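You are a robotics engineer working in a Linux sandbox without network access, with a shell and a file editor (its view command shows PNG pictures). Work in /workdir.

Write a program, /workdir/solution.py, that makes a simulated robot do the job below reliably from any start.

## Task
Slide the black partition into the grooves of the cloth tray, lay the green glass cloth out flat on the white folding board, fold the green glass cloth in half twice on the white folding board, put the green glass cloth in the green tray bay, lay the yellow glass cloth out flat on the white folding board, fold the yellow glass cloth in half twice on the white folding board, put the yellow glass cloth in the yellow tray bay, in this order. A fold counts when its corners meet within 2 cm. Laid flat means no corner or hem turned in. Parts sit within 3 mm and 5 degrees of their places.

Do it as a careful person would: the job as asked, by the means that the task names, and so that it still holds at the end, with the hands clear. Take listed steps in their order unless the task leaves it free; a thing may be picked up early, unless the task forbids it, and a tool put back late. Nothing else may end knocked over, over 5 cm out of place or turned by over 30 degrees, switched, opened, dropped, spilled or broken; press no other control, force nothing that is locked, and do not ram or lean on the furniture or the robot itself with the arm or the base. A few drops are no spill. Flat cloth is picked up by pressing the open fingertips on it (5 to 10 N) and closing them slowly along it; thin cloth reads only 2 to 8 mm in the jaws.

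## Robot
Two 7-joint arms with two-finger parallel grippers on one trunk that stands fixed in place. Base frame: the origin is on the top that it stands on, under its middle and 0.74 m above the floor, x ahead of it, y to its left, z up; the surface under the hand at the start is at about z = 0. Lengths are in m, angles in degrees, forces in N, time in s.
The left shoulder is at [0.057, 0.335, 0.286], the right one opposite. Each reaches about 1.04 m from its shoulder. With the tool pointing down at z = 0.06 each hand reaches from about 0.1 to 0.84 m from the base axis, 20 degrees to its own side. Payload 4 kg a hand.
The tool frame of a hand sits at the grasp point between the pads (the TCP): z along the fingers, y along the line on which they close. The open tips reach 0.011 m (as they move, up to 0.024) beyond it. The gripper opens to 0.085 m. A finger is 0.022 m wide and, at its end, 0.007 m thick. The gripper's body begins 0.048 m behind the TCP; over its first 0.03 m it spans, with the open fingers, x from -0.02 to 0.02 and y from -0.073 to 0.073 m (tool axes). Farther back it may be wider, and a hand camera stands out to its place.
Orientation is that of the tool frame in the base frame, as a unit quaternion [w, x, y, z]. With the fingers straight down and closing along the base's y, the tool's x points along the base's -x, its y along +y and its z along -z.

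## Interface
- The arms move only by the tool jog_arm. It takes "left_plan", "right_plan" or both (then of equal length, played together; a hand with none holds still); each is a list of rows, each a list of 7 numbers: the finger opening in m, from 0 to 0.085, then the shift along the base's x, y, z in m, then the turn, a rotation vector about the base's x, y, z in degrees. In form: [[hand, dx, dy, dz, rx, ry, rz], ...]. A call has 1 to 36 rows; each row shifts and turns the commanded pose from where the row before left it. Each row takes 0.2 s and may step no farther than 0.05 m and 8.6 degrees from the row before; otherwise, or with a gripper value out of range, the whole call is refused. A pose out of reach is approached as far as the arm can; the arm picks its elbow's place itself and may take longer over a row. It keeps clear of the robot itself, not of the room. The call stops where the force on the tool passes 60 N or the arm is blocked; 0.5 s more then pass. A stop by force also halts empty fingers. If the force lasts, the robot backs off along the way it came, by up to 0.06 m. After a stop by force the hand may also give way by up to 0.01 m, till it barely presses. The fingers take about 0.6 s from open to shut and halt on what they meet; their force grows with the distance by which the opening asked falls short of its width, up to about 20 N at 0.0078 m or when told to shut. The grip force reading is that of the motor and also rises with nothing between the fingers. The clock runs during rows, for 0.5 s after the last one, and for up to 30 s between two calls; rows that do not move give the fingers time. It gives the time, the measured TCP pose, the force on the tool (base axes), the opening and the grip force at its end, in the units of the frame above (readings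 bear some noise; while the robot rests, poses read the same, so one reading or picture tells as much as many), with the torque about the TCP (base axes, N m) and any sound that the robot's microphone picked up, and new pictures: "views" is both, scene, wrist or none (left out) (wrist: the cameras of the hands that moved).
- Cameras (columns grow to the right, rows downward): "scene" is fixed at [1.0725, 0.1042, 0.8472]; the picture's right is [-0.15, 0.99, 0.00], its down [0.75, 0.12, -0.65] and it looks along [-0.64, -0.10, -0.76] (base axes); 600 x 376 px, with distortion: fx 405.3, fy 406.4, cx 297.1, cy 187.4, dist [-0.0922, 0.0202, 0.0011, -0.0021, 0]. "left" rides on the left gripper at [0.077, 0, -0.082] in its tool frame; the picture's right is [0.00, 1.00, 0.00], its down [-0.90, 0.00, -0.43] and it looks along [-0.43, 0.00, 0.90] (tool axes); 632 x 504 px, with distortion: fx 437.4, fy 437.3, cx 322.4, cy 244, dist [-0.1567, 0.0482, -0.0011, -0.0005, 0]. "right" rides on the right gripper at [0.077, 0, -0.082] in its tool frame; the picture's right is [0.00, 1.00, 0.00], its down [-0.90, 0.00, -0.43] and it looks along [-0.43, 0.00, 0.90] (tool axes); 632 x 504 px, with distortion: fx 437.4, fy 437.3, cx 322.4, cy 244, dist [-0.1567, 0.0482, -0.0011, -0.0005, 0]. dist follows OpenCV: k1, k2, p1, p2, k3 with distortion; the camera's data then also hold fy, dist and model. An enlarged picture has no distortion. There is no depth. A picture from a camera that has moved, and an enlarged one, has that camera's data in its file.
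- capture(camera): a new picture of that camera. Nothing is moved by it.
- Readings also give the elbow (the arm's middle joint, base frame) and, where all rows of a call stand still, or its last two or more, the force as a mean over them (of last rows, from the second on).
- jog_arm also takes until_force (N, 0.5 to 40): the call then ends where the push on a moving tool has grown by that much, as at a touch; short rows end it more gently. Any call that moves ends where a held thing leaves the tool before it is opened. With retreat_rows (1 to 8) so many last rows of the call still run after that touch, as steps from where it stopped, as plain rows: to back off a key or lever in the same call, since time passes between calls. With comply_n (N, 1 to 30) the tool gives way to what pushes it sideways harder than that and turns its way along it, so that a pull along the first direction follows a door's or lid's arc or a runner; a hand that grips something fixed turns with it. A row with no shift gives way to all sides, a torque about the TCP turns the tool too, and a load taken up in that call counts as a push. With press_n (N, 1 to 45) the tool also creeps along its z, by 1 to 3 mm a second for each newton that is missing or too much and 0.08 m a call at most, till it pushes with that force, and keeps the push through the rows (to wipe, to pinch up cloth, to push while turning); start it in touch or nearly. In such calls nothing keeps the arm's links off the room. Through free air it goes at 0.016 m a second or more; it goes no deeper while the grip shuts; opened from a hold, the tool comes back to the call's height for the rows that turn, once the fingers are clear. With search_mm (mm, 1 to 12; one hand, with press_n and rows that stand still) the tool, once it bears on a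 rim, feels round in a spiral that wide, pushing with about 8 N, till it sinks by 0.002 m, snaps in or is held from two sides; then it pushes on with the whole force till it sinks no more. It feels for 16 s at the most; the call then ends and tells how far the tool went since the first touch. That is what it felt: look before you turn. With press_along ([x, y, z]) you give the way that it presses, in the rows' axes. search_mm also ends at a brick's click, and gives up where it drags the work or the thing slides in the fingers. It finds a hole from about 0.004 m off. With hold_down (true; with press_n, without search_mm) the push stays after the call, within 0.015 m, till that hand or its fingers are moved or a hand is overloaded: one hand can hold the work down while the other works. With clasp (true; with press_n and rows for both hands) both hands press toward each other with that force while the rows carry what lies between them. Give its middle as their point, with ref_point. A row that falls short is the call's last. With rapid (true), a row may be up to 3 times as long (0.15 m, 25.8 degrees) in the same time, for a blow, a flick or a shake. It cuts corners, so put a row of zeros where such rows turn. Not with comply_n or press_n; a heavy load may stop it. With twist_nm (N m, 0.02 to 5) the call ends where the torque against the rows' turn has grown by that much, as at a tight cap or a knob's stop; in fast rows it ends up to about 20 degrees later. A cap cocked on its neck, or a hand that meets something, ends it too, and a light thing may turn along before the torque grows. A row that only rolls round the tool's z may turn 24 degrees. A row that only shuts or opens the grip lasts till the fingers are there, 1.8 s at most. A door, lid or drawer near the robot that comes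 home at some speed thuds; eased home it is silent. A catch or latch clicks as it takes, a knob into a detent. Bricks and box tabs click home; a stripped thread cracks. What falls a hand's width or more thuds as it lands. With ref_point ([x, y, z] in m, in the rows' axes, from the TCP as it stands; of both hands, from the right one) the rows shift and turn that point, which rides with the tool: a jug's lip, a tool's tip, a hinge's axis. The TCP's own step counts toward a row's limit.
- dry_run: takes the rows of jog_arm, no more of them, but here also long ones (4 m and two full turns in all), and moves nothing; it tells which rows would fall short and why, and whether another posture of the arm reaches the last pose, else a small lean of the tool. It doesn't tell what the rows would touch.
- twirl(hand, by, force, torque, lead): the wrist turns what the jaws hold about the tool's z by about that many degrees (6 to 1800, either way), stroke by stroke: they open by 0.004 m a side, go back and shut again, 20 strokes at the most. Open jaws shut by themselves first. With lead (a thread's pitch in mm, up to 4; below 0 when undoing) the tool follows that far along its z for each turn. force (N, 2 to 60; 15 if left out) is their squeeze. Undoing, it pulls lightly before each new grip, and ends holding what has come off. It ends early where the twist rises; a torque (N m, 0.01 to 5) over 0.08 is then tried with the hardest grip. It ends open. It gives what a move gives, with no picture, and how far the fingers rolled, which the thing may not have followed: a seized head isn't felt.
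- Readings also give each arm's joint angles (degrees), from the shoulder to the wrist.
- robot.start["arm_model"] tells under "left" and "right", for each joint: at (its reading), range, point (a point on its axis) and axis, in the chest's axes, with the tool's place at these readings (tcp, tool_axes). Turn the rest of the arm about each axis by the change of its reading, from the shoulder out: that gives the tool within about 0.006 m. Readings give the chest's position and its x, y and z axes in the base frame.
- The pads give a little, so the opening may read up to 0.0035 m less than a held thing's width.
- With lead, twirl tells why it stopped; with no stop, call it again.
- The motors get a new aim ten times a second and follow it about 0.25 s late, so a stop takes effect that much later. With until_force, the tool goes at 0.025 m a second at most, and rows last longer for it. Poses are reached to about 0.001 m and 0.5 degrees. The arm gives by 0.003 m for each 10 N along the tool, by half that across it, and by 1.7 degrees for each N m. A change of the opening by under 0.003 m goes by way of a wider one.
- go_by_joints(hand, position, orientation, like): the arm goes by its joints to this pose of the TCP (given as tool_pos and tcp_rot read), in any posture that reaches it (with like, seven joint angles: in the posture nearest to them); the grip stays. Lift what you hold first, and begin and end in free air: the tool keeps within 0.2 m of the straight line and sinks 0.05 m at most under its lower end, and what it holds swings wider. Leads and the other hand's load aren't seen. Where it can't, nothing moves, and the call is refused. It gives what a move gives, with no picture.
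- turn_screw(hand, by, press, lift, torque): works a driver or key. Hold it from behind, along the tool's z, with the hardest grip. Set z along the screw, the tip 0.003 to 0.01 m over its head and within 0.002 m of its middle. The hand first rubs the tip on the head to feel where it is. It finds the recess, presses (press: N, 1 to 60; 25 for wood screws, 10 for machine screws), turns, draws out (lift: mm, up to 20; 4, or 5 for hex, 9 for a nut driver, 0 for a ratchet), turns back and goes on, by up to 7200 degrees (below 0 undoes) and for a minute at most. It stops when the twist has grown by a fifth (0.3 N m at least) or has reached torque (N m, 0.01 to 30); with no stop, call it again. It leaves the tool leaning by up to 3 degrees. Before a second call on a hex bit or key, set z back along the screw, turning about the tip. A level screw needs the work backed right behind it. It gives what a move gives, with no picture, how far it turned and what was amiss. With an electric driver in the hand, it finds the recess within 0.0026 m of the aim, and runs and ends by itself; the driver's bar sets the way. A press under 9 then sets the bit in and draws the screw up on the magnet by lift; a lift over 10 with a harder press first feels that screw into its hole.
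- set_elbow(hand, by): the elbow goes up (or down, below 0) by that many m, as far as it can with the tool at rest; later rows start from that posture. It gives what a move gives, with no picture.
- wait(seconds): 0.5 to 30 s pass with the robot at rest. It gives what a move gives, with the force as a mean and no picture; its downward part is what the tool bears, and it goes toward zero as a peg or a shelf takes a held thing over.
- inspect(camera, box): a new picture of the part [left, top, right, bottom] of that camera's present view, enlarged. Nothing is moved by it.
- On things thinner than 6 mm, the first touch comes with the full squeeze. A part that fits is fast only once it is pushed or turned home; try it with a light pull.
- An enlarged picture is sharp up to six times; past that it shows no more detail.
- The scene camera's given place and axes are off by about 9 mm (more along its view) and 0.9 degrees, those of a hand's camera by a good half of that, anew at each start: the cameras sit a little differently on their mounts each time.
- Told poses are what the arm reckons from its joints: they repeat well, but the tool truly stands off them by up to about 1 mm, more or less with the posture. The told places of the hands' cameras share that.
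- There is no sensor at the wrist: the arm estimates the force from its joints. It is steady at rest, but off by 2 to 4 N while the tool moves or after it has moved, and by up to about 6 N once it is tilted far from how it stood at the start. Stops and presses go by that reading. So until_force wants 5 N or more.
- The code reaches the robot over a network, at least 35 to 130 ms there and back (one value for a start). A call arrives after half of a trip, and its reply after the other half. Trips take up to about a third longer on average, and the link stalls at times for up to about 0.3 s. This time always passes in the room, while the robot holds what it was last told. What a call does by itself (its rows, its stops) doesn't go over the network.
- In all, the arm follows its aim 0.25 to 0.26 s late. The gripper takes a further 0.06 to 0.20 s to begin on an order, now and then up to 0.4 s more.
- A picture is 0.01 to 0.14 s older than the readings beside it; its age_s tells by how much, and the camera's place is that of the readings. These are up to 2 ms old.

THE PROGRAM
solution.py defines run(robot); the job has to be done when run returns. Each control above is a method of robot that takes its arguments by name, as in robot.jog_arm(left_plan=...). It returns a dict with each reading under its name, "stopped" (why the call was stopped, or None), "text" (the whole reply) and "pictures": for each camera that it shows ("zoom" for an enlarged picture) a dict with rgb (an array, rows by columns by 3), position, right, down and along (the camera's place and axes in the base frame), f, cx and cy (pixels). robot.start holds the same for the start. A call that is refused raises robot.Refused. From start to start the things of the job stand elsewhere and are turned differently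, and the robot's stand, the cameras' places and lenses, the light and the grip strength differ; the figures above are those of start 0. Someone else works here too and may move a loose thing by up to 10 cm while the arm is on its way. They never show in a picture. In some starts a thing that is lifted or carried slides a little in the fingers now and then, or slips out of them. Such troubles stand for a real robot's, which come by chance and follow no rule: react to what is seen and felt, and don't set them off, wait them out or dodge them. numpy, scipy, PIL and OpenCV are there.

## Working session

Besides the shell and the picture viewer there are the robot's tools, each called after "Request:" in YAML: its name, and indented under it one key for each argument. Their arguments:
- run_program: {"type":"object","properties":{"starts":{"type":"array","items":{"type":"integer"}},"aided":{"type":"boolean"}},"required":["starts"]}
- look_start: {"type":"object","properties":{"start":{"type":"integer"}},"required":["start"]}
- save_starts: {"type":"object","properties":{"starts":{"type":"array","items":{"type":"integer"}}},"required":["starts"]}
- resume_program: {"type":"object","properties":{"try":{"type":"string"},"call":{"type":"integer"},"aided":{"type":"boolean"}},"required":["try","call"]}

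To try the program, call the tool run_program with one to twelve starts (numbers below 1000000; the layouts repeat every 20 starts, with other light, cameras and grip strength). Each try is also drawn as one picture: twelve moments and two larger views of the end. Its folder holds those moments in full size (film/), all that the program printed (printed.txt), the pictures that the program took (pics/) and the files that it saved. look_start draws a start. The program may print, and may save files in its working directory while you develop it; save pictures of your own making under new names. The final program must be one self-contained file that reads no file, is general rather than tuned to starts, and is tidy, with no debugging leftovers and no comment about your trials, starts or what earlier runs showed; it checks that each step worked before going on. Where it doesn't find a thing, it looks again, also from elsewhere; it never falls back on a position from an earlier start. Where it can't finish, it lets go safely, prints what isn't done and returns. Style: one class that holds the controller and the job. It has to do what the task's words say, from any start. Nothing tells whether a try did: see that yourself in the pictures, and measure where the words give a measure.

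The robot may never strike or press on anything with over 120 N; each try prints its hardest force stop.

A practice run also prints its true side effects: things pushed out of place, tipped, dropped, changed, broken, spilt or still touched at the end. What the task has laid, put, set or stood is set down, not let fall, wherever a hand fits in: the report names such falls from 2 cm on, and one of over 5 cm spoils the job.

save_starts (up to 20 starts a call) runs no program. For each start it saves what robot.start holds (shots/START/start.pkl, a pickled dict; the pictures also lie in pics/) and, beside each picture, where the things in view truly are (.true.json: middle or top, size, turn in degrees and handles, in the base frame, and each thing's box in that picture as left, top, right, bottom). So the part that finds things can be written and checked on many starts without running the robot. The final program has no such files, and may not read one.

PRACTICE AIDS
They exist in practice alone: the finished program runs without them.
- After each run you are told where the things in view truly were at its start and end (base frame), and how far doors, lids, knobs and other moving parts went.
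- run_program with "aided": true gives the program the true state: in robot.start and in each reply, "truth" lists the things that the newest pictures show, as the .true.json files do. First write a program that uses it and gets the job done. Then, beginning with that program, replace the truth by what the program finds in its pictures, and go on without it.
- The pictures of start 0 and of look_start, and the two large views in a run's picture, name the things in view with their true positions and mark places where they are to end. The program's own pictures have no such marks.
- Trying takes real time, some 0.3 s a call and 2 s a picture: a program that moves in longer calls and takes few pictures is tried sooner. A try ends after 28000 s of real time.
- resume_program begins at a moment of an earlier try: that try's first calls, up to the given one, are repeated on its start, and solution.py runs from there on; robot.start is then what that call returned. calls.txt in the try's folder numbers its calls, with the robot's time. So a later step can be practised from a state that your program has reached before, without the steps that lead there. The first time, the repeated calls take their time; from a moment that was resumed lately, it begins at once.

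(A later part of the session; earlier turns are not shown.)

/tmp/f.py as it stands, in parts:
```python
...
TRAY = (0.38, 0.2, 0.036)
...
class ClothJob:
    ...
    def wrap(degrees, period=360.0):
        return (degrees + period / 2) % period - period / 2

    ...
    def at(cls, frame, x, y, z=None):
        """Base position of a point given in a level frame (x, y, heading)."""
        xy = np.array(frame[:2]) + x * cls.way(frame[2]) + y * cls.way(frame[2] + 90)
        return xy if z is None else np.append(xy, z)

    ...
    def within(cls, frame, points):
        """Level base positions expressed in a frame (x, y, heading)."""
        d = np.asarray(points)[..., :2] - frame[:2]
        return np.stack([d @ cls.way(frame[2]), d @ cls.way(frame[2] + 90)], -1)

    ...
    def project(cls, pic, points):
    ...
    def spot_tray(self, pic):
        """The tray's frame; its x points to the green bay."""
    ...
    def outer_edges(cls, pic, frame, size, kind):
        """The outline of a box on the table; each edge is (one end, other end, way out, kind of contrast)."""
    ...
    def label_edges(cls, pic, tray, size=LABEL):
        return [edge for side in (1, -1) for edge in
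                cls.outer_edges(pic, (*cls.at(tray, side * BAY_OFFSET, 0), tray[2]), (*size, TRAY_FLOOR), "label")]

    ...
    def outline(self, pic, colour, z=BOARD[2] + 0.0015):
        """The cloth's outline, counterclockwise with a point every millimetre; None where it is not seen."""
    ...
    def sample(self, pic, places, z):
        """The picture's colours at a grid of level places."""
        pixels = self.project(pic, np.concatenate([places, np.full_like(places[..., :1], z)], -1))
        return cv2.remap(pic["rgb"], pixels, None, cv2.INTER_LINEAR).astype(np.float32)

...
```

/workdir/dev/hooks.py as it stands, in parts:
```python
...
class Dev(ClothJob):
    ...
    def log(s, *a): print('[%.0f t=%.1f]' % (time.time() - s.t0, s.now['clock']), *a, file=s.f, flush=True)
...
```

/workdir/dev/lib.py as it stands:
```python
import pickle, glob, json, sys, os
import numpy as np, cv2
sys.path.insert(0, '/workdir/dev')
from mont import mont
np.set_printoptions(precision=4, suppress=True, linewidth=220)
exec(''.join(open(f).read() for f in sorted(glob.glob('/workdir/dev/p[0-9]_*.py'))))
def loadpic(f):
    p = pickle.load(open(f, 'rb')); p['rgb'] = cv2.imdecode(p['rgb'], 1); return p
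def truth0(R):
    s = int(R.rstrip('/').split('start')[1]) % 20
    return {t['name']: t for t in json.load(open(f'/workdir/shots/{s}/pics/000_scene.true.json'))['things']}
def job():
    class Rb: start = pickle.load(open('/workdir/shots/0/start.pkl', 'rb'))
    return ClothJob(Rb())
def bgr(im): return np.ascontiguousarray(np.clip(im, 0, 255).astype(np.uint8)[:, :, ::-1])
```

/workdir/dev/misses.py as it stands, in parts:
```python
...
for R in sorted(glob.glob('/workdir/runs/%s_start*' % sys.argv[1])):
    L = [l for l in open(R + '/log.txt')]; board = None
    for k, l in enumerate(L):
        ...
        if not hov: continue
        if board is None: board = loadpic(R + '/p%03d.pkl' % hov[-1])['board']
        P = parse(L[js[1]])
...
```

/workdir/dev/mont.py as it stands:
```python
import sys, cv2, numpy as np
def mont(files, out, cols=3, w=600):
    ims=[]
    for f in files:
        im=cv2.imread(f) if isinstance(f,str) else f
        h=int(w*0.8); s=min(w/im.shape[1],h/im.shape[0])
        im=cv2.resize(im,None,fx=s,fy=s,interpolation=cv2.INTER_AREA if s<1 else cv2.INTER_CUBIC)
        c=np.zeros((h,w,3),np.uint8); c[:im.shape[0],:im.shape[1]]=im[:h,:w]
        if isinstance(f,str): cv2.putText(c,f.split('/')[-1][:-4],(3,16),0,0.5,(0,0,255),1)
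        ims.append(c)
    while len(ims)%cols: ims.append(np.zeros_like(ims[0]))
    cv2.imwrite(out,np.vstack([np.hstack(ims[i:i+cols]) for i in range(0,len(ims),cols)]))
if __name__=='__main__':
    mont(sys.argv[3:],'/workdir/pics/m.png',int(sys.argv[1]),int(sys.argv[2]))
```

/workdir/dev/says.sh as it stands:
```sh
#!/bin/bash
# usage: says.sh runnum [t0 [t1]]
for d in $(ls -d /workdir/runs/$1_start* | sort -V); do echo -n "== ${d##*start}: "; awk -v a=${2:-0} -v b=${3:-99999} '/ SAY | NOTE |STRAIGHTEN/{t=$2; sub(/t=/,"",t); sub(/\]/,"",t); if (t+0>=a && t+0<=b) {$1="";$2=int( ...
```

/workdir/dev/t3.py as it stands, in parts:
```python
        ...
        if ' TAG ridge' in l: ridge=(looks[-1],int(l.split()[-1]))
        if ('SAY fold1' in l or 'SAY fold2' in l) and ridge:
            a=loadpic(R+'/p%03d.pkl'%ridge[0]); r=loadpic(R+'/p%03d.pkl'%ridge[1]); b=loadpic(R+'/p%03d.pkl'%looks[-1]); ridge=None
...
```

View /workdir/pics/m.png

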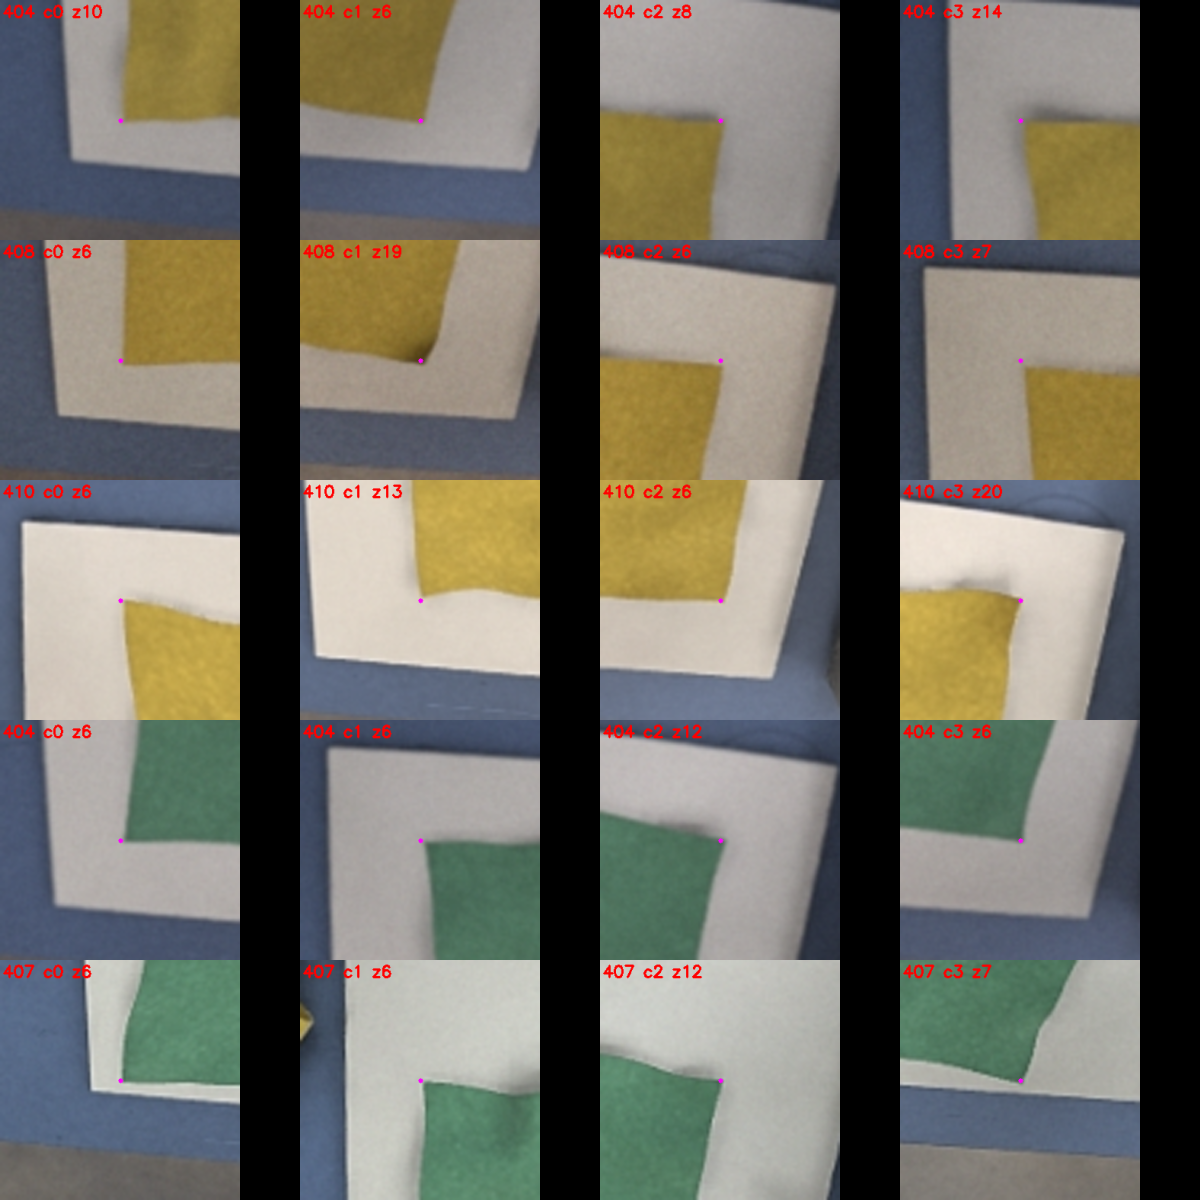

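```bash
cd /workdir/dev; for s in 405 415; do grep -n -m3 -A1 -E "NOTE.*(itself|arm|block)" /workdir/runs/063_start$s/log.txt | cut -c1-520; done; grep -h -E "NOTE" /workdir/runs/063_start4*/log.txt | sed 's/^[^N]*NOTE//; s/[0-9.]\+/#/g' | sort | uniq -c | sort -rn | head -12 | cut -c1-260
cat > /tmp/c2.py <<'E'
from lib import *
import glob
J = job(); ims = []
for R in sorted(glob.glob('/workdir/runs/06[1-3]_start*')):
    gap = None
    for l in open(R + '/log.txt'):
        if 'SAY fold2' in l: gap = int(l.split('max')[1].split()[0])
        if 'TAG wholefold2' in l:
            p = loadpic(R + '/p%03d.pkl' % int(l.split()[-1])); J.board, J.tray = p['board'], p['tray']
            best = None
            for colour in ('green', 'yellow'):
                ring = J.outline(p, colour, 0.009)
                if ring is not None and (best is None or len(ring) > len(best)): best = ring
            loc = J.within(J.board, best); tip = best[np.argmax(loc @ [-1, 1])]
            g = np.arange(-0.01, 0.06, 0.0005)
            grid = J.at((*tip, J.board[2]), g[:, None, None], -g[None, :, None])
            im = J.sample(p, grid, 0.009); lg = np.log(im[..., 1] + 5)
            inside = np.array([[cv2.pointPolygonTest(best.astype(np.float32), tuple(map(float, q)), True) for q in row] for row in grid])
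            out = []
            for lo in (0.004, 0.008):
                m = (inside > lo) & (g[:, None] < 0.035) & (g[None] < 0.035)
                b = cv2.GaussianBlur(lg, (0, 0), 2); gr = np.hypot(*np.gradient(b)) * 2
                out += [b[m].std(), np.percentile(gr[m], 97), np.median(b[m]) - np.percentile(b[m], 2)]
            print(R[-12:], gap, np.round(out, 3))
            im = cv2.resize(bgr(np.clip(im * 150 / np.median(im[..., 1]), 0, 255)), None, fx=2, fy=2); cv2.putText(im, '%s g%d' % (R[-3:], gap), (3, 20), 0, 0.7, (0, 0, 255), 2); ims.append(im)
mont(ims, '/workdir/pics/m.png', 6, 230)
E
PYTHONPATH=.:$PYTHONPATH python3 /tmp/c2.py
```

```text
66:[159 t=88.6] NOTE ['right hand out of reach, approached as far as the arm can: row 5 (row 5: the arm would meet the other arm; short by 0.007 m and 1.0 degrees)']
67-[159 t=88.6]   jog 11 {'rapid': True} ('r', [0.317, -0.112, 0.236, -43.603, 15.306, 0.192], 'F', [0.5, -0.2, -0.8], 'o', 0.0852, 'T', [-0.1, 0.11, -0.03], 'j', [40, 2, -11, 120, 16, 48, 75], 'el', [0.08, -0.32, 0.71])
68:[162 t=90.1] NOTE ['right hand out of reach, approached as far as the arm can: row 1 (row 1: the arm would meet the other arm; short by 0.038 m and 6.0 degrees)']
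69-[162 t=90.1]   jog 9 {} ('r', [0.317, -0.11, 0.235, -43.603, 15.264, 0.085], 'F', [0.5, -0.5, -0.8], 'o', 0.0852, 'T', [-0.06, 0.16, -0.09], 'j', [40, 2, -11, 120, 16, 48, 74], 'el', [0.08, -0.32, 0.71])
--
72:[175 t=97.8] NOTE ['right hand out of reach, approached as far as the arm can: row 5 (row 5: the arm would meet the other arm; short by 0.007 m and 1.0 degrees)']
73-[175 t=97.8]   jog 11 {'rapid': True} ('r', [0.316, -0.111, 0.235, -43.71, 15.026, -0.206], 'F', [2.0, -0.2, -1.0], 'o', 0.0852, 'T', [-0.08, 0.25, -0.04], 'j', [-12, 11, -71, 119, 29, 53, 60], 'el', [0.13, -0.36, 0.7])
272:[564 t=283.4] NOTE ['stopped in row 6 (left hand): the arm was blocked; the commanded pose is now the measured one']
273-[564 t=283.4]   jog 9 {} ('l', [0.536, 0.359, 0.134, 85.198, 1.746, 10.646], 'F', [2.5, 1.4, -1.5], 'o', 0.0027, 'T', [-0.08, 0.27, -0.03], 'j', [16, 33, 20, 98, 0, 48, 95], 'el', [0.28, 0.27, 0.64])
     20  ["stopped in row # (left hand): the force on the tool changed by as much as was asked; the commanded pose now lies on the row's line, as far along as the tool got"]
     13  ['right hand out of reach, approached as far as the arm can: row # (row #: the arm would meet the other arm; short by # m and # degrees)']
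     11  ["stopped in row # (right hand): the force on the tool changed by as much as was asked; the commanded pose now lies on the row's line, as far along as the tool got"]
      5  ['stopped in row # (left hand): the held thing left the tool; the commanded pose is now the measured one']
      3  ['stopped in row # (right hand): the held thing left the tool; the commanded pose is now the measured one']
      2  ['right hand out of reach, approached as far as the arm can: row # (row #: joint # at its end (# is at the shoulder); short by # m and # degrees)']
      1  ['stopped in row # (left hand): the arm was blocked; the commanded pose is now the measured one']
061_start130 14 [0.088 0.136 0.296 0.072 0.111 0.234]
062_start314 7 [0.032 0.024 0.079 0.028 0.022 0.073]
063_start404 11 [0.088 0.031 0.134 0.081 0.03  0.138]
063_start404 27 [0.131 0.149 0.381 0.118 0.162 0.336]
063_start406 16 [0.043 0.086 0.132 0.025 0.02  0.049]
063_start406 11 [0.024 0.018 0.041 0.025 0.019 0.041]
063_start407 17 [0.021 0.022 0.037 0.021 0.021 0.036]
063_start408 9 [0.035 0.02  0.061 0.028 0.02  0.051]
063_start408 20 [0.081 0.043 0.114 0.082 0.039 0.096]
063_start409 12 [0.048 0.044 0.138 0.039 0.025 0.101]
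063_start409 13 [0.038 0.021 0.084 0.039 0.021 0.086]
063_start410 16 [0.034 0.022 0.061 0.033 0.021 0.059]
063_start410 13 [0.02  0.017 0.035 0.018 0.017 0.039]
063_start412 8 [0.033 0.019 0.084 0.031 0.019 0.077]
063_start412 8 [0.067 0.134 0.315 0.019 0.017 0.039]
063_start416 10 [0.045 0.025 0.086 0.046 0.023 0.078]
```

View /workdir/pics/m.png

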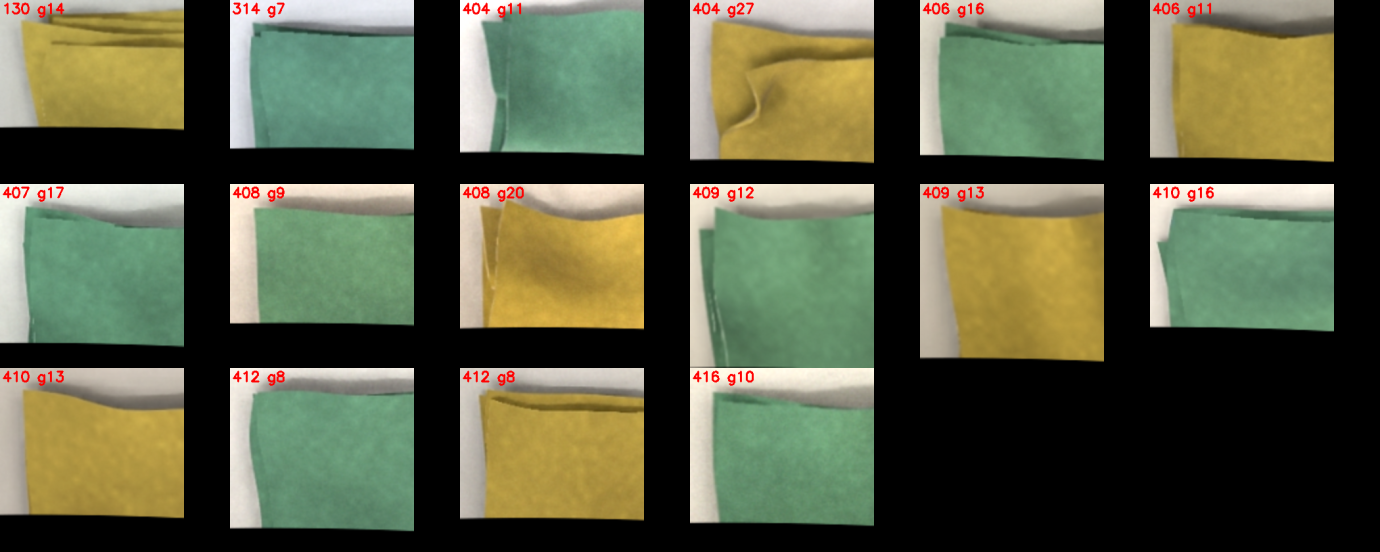

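```bash
cd /workdir/dev; sed -n 55,67p /workdir/runs/063_start405/log.txt | cut -c1-250; for s in 404 406 407 408 409 410 411 412 413 415 416; do echo -n "$s "; grep -E "jog.*\('l', \[0\.[45][0-9]*, 0\.1[0-9]*, 0\.09[0-9]*," /workdir/runs/063_start$s/log.txt | head -1 | sed "s/'F.*'j'//" | cut -c1-200; grep -c "meet the other" /workdir/runs/063_start$s/log.txt; done
sed -i 's/for lo in (0.004, 0.008)/for lo in (0.012, 0.015)/; s/< 0.035/< 0.04/g; s/np.percentile(gr\[m\], 97)/np.percentile(gr[m], 99)/' /tmp/c2.py; PYTHONPATH=.:$PYTHONPATH python3 /tmp/c2.py
```

```text
[136 t=70.9]   pic 22 left
[136 t=70.9] fit [ 0.2203  0.1794  0.1896  0.03    0.     -0.    ] 0.93
[136 t=70.9] fit [ 0.2024  0.1801  0.3425  0.0095 59.8828 -0.1861] 0.25
[136 t=70.9] SAY plate [0.2203 0.1794 0.1896] standing 0.93 [0.22, 0.18, 0.03]
[140 t=74.0]   jog 9 {'rapid': True} ('l', [0.25, 0.179, 0.12, 90.324, 0.081, 0.081], 'F', [-0.3, -0.2, 0.6], 'o', 0.0504, 'T', [0.35, -0.18, 0.19], 'j', [-100, -17, -123, 136, -24, 36, 85], 'el', [0.07, 0.2, 0.69])
[141 t=74.0]   pic 23 left
[142 t=75.1]   jog 2 {} ('l', [0.22, 0.18, 0.092, 90.324, 0.081, 0.081], 'F', [1.2, 0.1, 0.8], 'o', 0.0504, 'T', [0.03, 0.18, 0.12], 'j', [-101, -19, -129, 143, -33, 28, 90], 'el', [0.07, 0.18, 0.68])
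[146 t=79.5]   jog 1 {'until_force': 8} ('l', [0.221, 0.179, 0.054, 90.0, -0.324, 0.0], 'F', [-0.2, 0.6, -0.3], 'o', 0.0504, 'T', [0.19, -0.12, 0.24], 'j', [-87, -61, -86, 145, -69, 69, 139], 'el', [0.03, -0.04, 0.48])
[149 t=82.2]   jog 4 {} ('l', [0.221, 0.179, 0.054, 90.081, -0.324, -0.0], 'F', [-0.2, 0.5, -0.1], 'o', 0.0028, 'T', [0.21, 0.06, 0.24], 'j', [-87, -61, -86, 145, -69, 69, 139], 'el', [0.03, -0.04, 0.48])
[152 t=84.2]   jog 3 {} ('l', [0.22, 0.179, 0.085, 90.0, -0.324, 0.0], 'F', [-0.1, -0.4, -0.3], 'o', 0.0028, 'T', [0.39, -0.01, 0.14], 'j', [-83, -57, -79, 143, -61, 70, 134], 'el', [0.01, -0.03, 0.51])
[155 t=86.2]   jog 7 {} ('l', [0.436, 0.186, 0.095, 90.081, -0.162, -0.0], 'F', [0.6, -0.6, 0.3], 'o', 0.0028, 'T', [0.16, 0.05, 0.19], 'j', [-114, -62, -93, 110, -64, 77, 131], 'el', [0.21, -0.02, 0.48])
[159 t=88.6] NOTE ['right hand out of reach, approached as far as the arm can: row 5 (row 5: the arm would meet the other arm; short by 0.007 m and 1.0 degrees)']
[159 t=88.6]   jog 11 {'rapid': True} ('r', [0.317, -0.112, 0.236, -43.603, 15.306, 0.192], 'F', [0.5, -0.2, -0.8], 'o', 0.0852, 'T', [-0.1, 0.11, -0.03], 'j', [40, 2, -11, 120, 16, 48, 75], 'el', [0.08, -0.32, 0.71])
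404 [151 t=74.1]   jog 7 {} ('l', [0.535, 0.136, 0.094, 90.0, -0.081, 0.243], , [1, 46, -36, 88, 31, 55, 42], 'el', [0.36, 0.33, 0.58])
1
406 [137 t=75.0]   jog 7 {} ('l', [0.485, 0.186, 0.095, 90.0, 0.0, -0.162], , [-8, 42, -42, 102, 35, 50, 39], 'el', [0.33, 0.38, 0.6])
0
407 [145 t=73.3]   jog 7 {} ('l', [0.535, 0.135, 0.094, 90.405, -0.405, 0.08], , [2, 45, -33, 88, 28, 55, 44], 'el', [0.36, 0.32, 0.58])
0
408 [149 t=73.5]   jog 7 {} ('l', [0.536, 0.135, 0.094, 90.162, -0.162, -0.0], , [11, 42, -16, 88, 14, 51, 56], 'el', [0.34, 0.28, 0.6])
0
409 [135 t=72.6]   jog 7 {} ('l', [0.486, 0.135, 0.095, 89.514, -0.405, 0.083], , [0, 42, -38, 97, 32, 51, 38], 'el', [0.34, 0.34, 0.6])
0
410 [134 t=73.2]   jog 7 {} ('l', [0.484, 0.136, 0.094, 90.0, 0.0, 0.162], , [3, 40, -32, 98, 28, 49, 41], 'el', [0.33, 0.32, 0.61])
0
411 [149 t=74.9]   jog 7 {} ('l', [0.536, 0.186, 0.095, 90.162, 0.0, 0.0], , [-5, 44, -37, 92, 31, 53, 47], 'el', [0.35, 0.36, 0.59])
0
412 [154 t=77.3]   jog 7 {} ('l', [0.537, 0.136, 0.095, 90.162, -0.162, -0.0], , [2, 45, -33, 88, 28, 54, 45], 'el', [0.36, 0.32, 0.58])
0
413 [153 t=79.7]   jog 7 {} ('l', [0.535, 0.136, 0.093, 90.162, 0.081, 0.081], , [10, 42, -19, 89, 17, 51, 54], 'el', [0.34, 0.29, 0.6])
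0
415 [155 t=76.5]   jog 7 {} ('l', [0.535, 0.135, 0.095, 90.081, 0.243, -0.243], , [17, 40, -7, 89, 6, 49, 62], 'el', [0.32, 0.25, 0.61])
0
416 [158 t=79.5]   jog 7 {} ('l', [0.434, 0.186, 0.095, 89.352, 0.082, 0.243], , [-114, -61, -93, 111, -64, 77, 132], 'el', [0.2, -0.02, 0.48])
4
061_start130 14 [0.04  0.156 0.071 0.025 0.02  0.058]
062_start314 7 [0.023 0.022 0.049 0.02  0.021 0.05 ]
063_start404 11 [0.08  0.033 0.162 0.067 0.032 0.145]
063_start404 27 [0.103 0.14  0.259 0.104 0.097 0.25 ]
063_start406 16 [0.029 0.024 0.058 0.026 0.025 0.056]
063_start406 11 [0.025 0.022 0.049 0.024 0.019 0.05 ]
063_start407 17 [0.031 0.025 0.088 0.031 0.026 0.087]
063_start408 9 [0.025 0.026 0.058 0.022 0.023 0.052]
063_start408 20 [0.061 0.052 0.076 0.043 0.045 0.049]
063_start409 12 [0.048 0.03  0.136 0.045 0.031 0.117]
063_start409 13 [0.054 0.024 0.096 0.055 0.024 0.091]
063_start410 16 [0.036 0.024 0.071 0.026 0.025 0.054]
063_start410 13 [0.017 0.018 0.036 0.014 0.018 0.031]
063_start412 8 [0.036 0.022 0.094 0.027 0.022 0.068]
063_start412 8 [0.019 0.023 0.044 0.016 0.024 0.04 ]
063_start416 10 [0.047 0.026 0.067 0.039 0.026 0.056]
```

```bash
cd /workdir/dev; ./says.sh 063 480 960 | grep '== 407' | tr ';' '\n' | grep -v -E "pinch|join|apex|tail" | cut -c1-110 | head -50; echo; ./says.sh 063 100 960 | grep '== 411' | tr ';' '\n' | grep -E "^ *[0-9]+ (g|MISS)" | cut -c1-60 | tr '\n' ';'; echo; ./says.sh 063 100 960 | grep '== 413' | tr ';' '\n' | grep -E "^ *[0-9]+ (g|MISS)" | cut -c1-60 | tr '\n' ';'
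```

```text
 512 lay -1
 533 y 0.62/0.67
 549 lay 1
 565 y 0.65/0.7
 581 lay 1
 599 y 0.90/0.94 [256 260 274 228] [8 1 1 7] [0. 0.8 0.8 0.6] in [-3, -3, -3, -1]
 616 MISS l0.0 r2.8
 627 y 0.94/0.98 [266 268 276 245] [ 8 0 4 10] [0.3 0.9 0.9 0. ] in [-3, -2, -3, 0]
 627 drag 1.0
 640 y 0.97/1.0 [268 271 270 267] [1 2 4 9] [0.6 1. 0.9 0. ] in [-3, -2, -3, 0]
 656 NOTE ['stopped in row 2 (right hand): the held thing left the tool']
 656 MISS+ l2.5 r0.0
 665 y 0.93/0.96 [246 259 273 259] [ 0 2 3 10] [0.6 0.8 0.7 0. ] in [-2, -3, -3, 0]
 665 drag 1.0
 678 y 0.96/0.99 [271 272 264 275] [2 1 4 9] [1. 0.9 0.8 0. ] in [0, -3, -3, 0]
 678 drag -1
 690 y 0.98/1.0 [267 273 273 277] [2 1 3 9] [1. 0.6 0.8 0. ] in [0, -2, -3, 0]
 706 lay 1
 725 y 0.91/0.93 [265 182 275 256] [1 1 2 9] [0.5 0. 0.7 0. ] in [-3, -3, -3, 0]
 742 lay 1
 760 y 0.94/0.97 [268 252 268 264] [1 1 3 9] [0.7 0.9 0.6 0. ] in [-1, -2, -3, 0]
 760 drag -1
 773 y 0.98/1.0 [263 271 275 267] [0 0 3 9] [0.7 1. 0.8 0. ] in [0, -1, -3, 0]
 773 drag 1
 786 y 0.99/1.0 [274 274 270 275] [1 1 3 9] [0.9 0.9 0.8 0. ] in [-1, -1, -3, 0]
 798 lay 1
 814 y 0.97/1.0 [274 268 276 268] [ 1 1 3 10] [1. 0.5 0.8 0. ] in [-1, 0, -2, 0]
 814 drag -1
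 827 y 0.98/1.0 [270 273 276 274] [ 0 1 3 10] [1. 0.5 0.8 0. ] in [-1, -1, -3, 0]
 838 lay 1
 855 y 0.96/1.0 [254 242 275 268] [ 1 7 3 10] [1. 0. 0.8 0. ] in [-2, -3, -2, 0]
 855 drag 1.0
 868 y 0.96/0.99 [252 271 275 274] [ 1 16 2 11] [1. 0. 0.5 0. ] in [-1, -3, -2, -1]
 884 lay 1
 902 y 0.93/0.95 [245 225 266 267] [ 1 1 1 10] [0.5 0. 0.6 0. ] in [-1, 6, -3, -1]
 939 STRAIGHTEN set l


 157 g 0.78/0.79; 173 MISS l2.7 r1.3; 182 g 0.78/0.81; 221 g 0.73/0.75; 255 g 0.63/0.65; 328 MISS r52.0; 334 g 0.30/0.32; 437 g 0.41/0.44; 577 g 0.40/0.41; 688 g 0.47/0.49; 740 g 0.86/0.87 [243 276 227 309] [35 5 0 6] [0. 1. 0.7 0.1; 770 g 0.83/0.85 [215 266 235 270] [11 1 0 3] [0. 0.7 0.7 1.; 803 g 0.75/0.77; 840 g 0.68/0.7; 897 g 0.39/0.4; 934 MISS l0.8; 943 g 0.39/0.42;
 200 MISS r0.0; 212 g 0.50/0.5; 224 MISS+ l3.6 r1.1; 233 g 0.46/0.45; 323 g 0.44/0.47; 460 MISS r0.0; 470 g 0.49/0.53; 598 g 0.39/0.42; 691 g 0.47/0.5; 761 MISS r0.8; 772 g 0.35/0.36; 873 g 0.45/0.48;
```

```bash
cd /workdir/dev; mkdir -p old063; cp p[0-9]_*.py hooks.py old063/; cat ed.py; python3 - <<'E'
import glob,re
for R in sorted(glob.glob('/workdir/runs/063_start*')):
    h=[];t=[]
    for l in open(R+'/log.txt'):
        m=re.match(r'\[\d+ t=([\d.]+)\] fit \[(.*)\] ([\d.]+)',l)
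        if m:
            n=len(m[2].split())
            if n==5: h.append(m[3])
            if n==3: t.append('%d:%s'%(float(m[1]),m[3]))
    print(R[-3:],'hold',h[:12],'tray',t[:14])
E
```

```text
def sub(f,a,b,n=1):
    t=open(f).read(); assert t.count(a)==n,(f,a,t.count(a)); open(f,'w').write(t.replace(a,b))
def cut(f,start,end,new):
    t=open(f).read(); a=t.index(start); b=t.index(end,a+1) if end else len(t); open(f,'w').write(t[:a]+new+t[b:])
404 hold ['0.96'] tray ['47:0.96', '79:0.99', '82:1.0', '283:0.89', '312:0.84', '823:0.77', '856:0.72']
405 hold ['0.35', '0.4', '0.0', '0.0', '0.0', '0.0', '0.11', '0.0', '0.14', '0.0', '0.0', '0.0'] tray ['56:0.84', '102:0.83', '106:1.0', '129:0.72']
406 hold ['0.96'] tray ['49:0.63', '80:0.62', '84:1.0', '434:0.47', '463:0.49', '761:0.46', '794:0.47']
407 hold ['0.96'] tray ['46:1.0', '78:1.0', '82:1.0', '303:0.91', '333:0.67']
408 hold ['0.96'] tray ['46:0.55', '78:0.51', '82:0.86', '598:0.43', '627:0.35', '808:0.41']
409 hold ['0.96'] tray ['44:0.44', '78:0.53', '82:0.99', '373:0.34', '373:0.16', '405:0.16', '405:0.17', '737:0.18', '744:0.26', '781:0.31']
410 hold ['0.96'] tray ['45:0.73', '79:0.62', '83:1.0', '285:0.63', '315:0.45', '752:0.58', '782:0.42']
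411 hold ['0.96'] tray ['48:0.83', '81:0.75', '85:1.0']
412 hold ['0.96'] tray ['49:0.9', '82:0.9', '86:1.0', '296:0.8', '327:0.52', '536:0.7', '566:0.45']
413 hold ['0.96'] tray ['53:0.79', '84:0.8', '88:0.99']
415 hold ['0.96', '0.13', '0.2', '0.22', '0.05', '0.28', '0.06', '0.21', '0.12', '0.66', '0.4', '0.08'] tray ['48:0.62', '82:0.66', '86:1.0', '97:0.51', '112:0.5', '145:0.5', '149:0.37', '162:0.5', '166:0.37', '179:0.5', '185:0.81', '198:0.5', '202:0.69', '213:0.5']
416 hold ['0.35', '0.4', '0.0', '0.0', '0.0', '0.0', '0.08', '0.0', '0.1', '0.0', '0.0', '0.0'] tray ['49:0.91', '93:0.91', '98:1.0', '513:0.78', '541:0.78']
```

```bash
cd /workdir/dev; cat > /tmp/c3.py <<'E'
from lib import *
import glob, re
J = job()
for R in sorted(glob.glob('/workdir/runs/063_start*')):
    n = None; out = []; last = None
    for l in open(R + '/log.txt'):
        m = re.match(r'\[\d+ t=([\d.]+)\]   pic (\d+) (\w+)', l)
        if m: n = int(m[2])
        m = re.match(r'\[\d+ t=([\d.]+)\] fit \[(.*)\] ([\d.]+)', l)
        if m and len(m[2].split()) == 3:
            p = loadpic(R + '/p%03d.pkl' % n); x = np.array(m[2].split(), float)
            tr = [t for t in p['truth'] or [] if t['name'].startswith('cloth tray')]
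            if not tr: continue
            c = np.array(tr[0]['centre'][:2]); g = J.spot_tray(p) if p['camera'] == 'scene' else None
            out.append('%d%s %s e%.0f a%.0f%s' % (float(m[1]), p['camera'][0], m[3], 1000 * np.linalg.norm(x[:2] - c), J.wrap(x[2] - tr[0].get('turn', 0), 180), '' if g is None else ' spot%.0f' % (1000 * np.linalg.norm(g[:2] - c))))
    print(R[-3:], '; '.join(out[:12]))
print(tr[0])
E
PYTHONPATH=.:$PYTHONPATH python3 /tmp/c3.py; cat > /tmp/c4.py <<'E'
from lib import *
import glob
J = job()
R='/workdir/runs/063_start409'
ims=[]
for f in sorted(glob.glob(R+'/p*.pkl')):
    p=loadpic(f)
    if p['camera']=='scene' and (372<p['clock']<374 or 404<p['clock']<406 or 736<p['clock']<738 or 43<p['clock']<45):
        im=bgr(p['rgb']).copy()
        for a,b,_,_ in J.label_edges(p,p['tray'])+J.outer_edges(p,p['tray'],TRAY,'white'):
            u,v=J.project(p,np.array([a,b])).astype(int); cv2.line(im,tuple(u.tolist()),tuple(v.tolist()),(0,0,255),1)
        cv2.putText(im,'t%.0f'%p['clock'],(3,20),0,0.7,(0,0,255),2); ims.append(im)
mont(ims[:9],'/workdir/pics/m.png',3,480)
E
PYTHONPATH=.:$PYTHONPATH python3 /tmp/c4.py
```

```text
404 47s 0.96 e1 a-0 spot1; 79s 0.99 e1 a-0 spot1; 82l 1.0 e1 a0; 283s 0.89 e1 a-0 spot8; 823s 0.77 e1 a-0 spot14
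405 56s 0.84 e1 a0 spot3; 102s 0.83 e1 a0 spot3; 106l 1.0 e1 a0; 129s 0.72 e1 a0 spot11
406 49s 0.63 e1 a0 spot5; 80s 0.62 e1 a0 spot5; 84l 1.0 e2 a0; 434s 0.47 e1 a0 spot12; 761s 0.46 e1 a0 spot19
407 46s 1.0 e0 a-0 spot1; 78s 1.0 e0 a-0 spot1; 82l 1.0 e0 a-0; 303s 0.91 e1 a-0 spot5
408 46s 0.55 e1 a-1 spot13; 78s 0.51 e1 a-1; 82l 0.86 e1 a0; 598s 0.43 e2 a-0 spot14; 808s 0.41 e2 a0 spot22
409 44s 0.44 e3 a1 spot7; 78s 0.53 e1 a0 spot7; 82l 0.99 e2 a0; 373s 0.34 e2 a1 spot14; 373s 0.16 e19 a-0 spot14; 737s 0.18 e19 a-0
410 45s 0.73 e0 a0 spot10; 79s 0.62 e0 a0 spot10; 83l 1.0 e1 a0; 285s 0.63 e0 a0 spot12; 752s 0.58 e0 a0
411 48s 0.83 e1 a0 spot5; 81s 0.75 e1 a0 spot5; 85l 1.0 e2 a0
412 49s 0.9 e1 a0 spot3; 82s 0.9 e1 a0 spot2; 86l 1.0 e1 a0; 296s 0.8 e1 a0 spot4; 536s 0.7 e1 a0 spot8
413 53s 0.79 e0 a0 spot4; 84s 0.8 e0 a0 spot4; 88l 0.99 e0 a0
415 48s 0.62 e1 a0 spot3; 82s 0.66 e1 a-0 spot3; 86l 1.0 e1 a0; 97s 0.51 e35 a-0 spot3; 112s 0.5 e35 a-0 spot3; 145s 0.5 e35 a-0 spot3; 149l 0.37 e41 a-0; 162s 0.5 e35 a-0 spot3; 166l 0.37 e37 a-0; 179s 0.5 e35 a-0 spot2; 185l 0.81 e37 a-0; 198s 0.5 e35 a-0 spot2
416 49s 0.91 e1 a-0 spot2; 93s 0.91 e1 a-0 spot2; 98l 1.0 e2 a-0; 513s 0.78 e0 a-0 spot9Traceback (most recent call last):
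  File "/tmp/c3.py", line 17, in <module>
    print(tr[0])
          ~~^^^
IndexError: list index out of range
```

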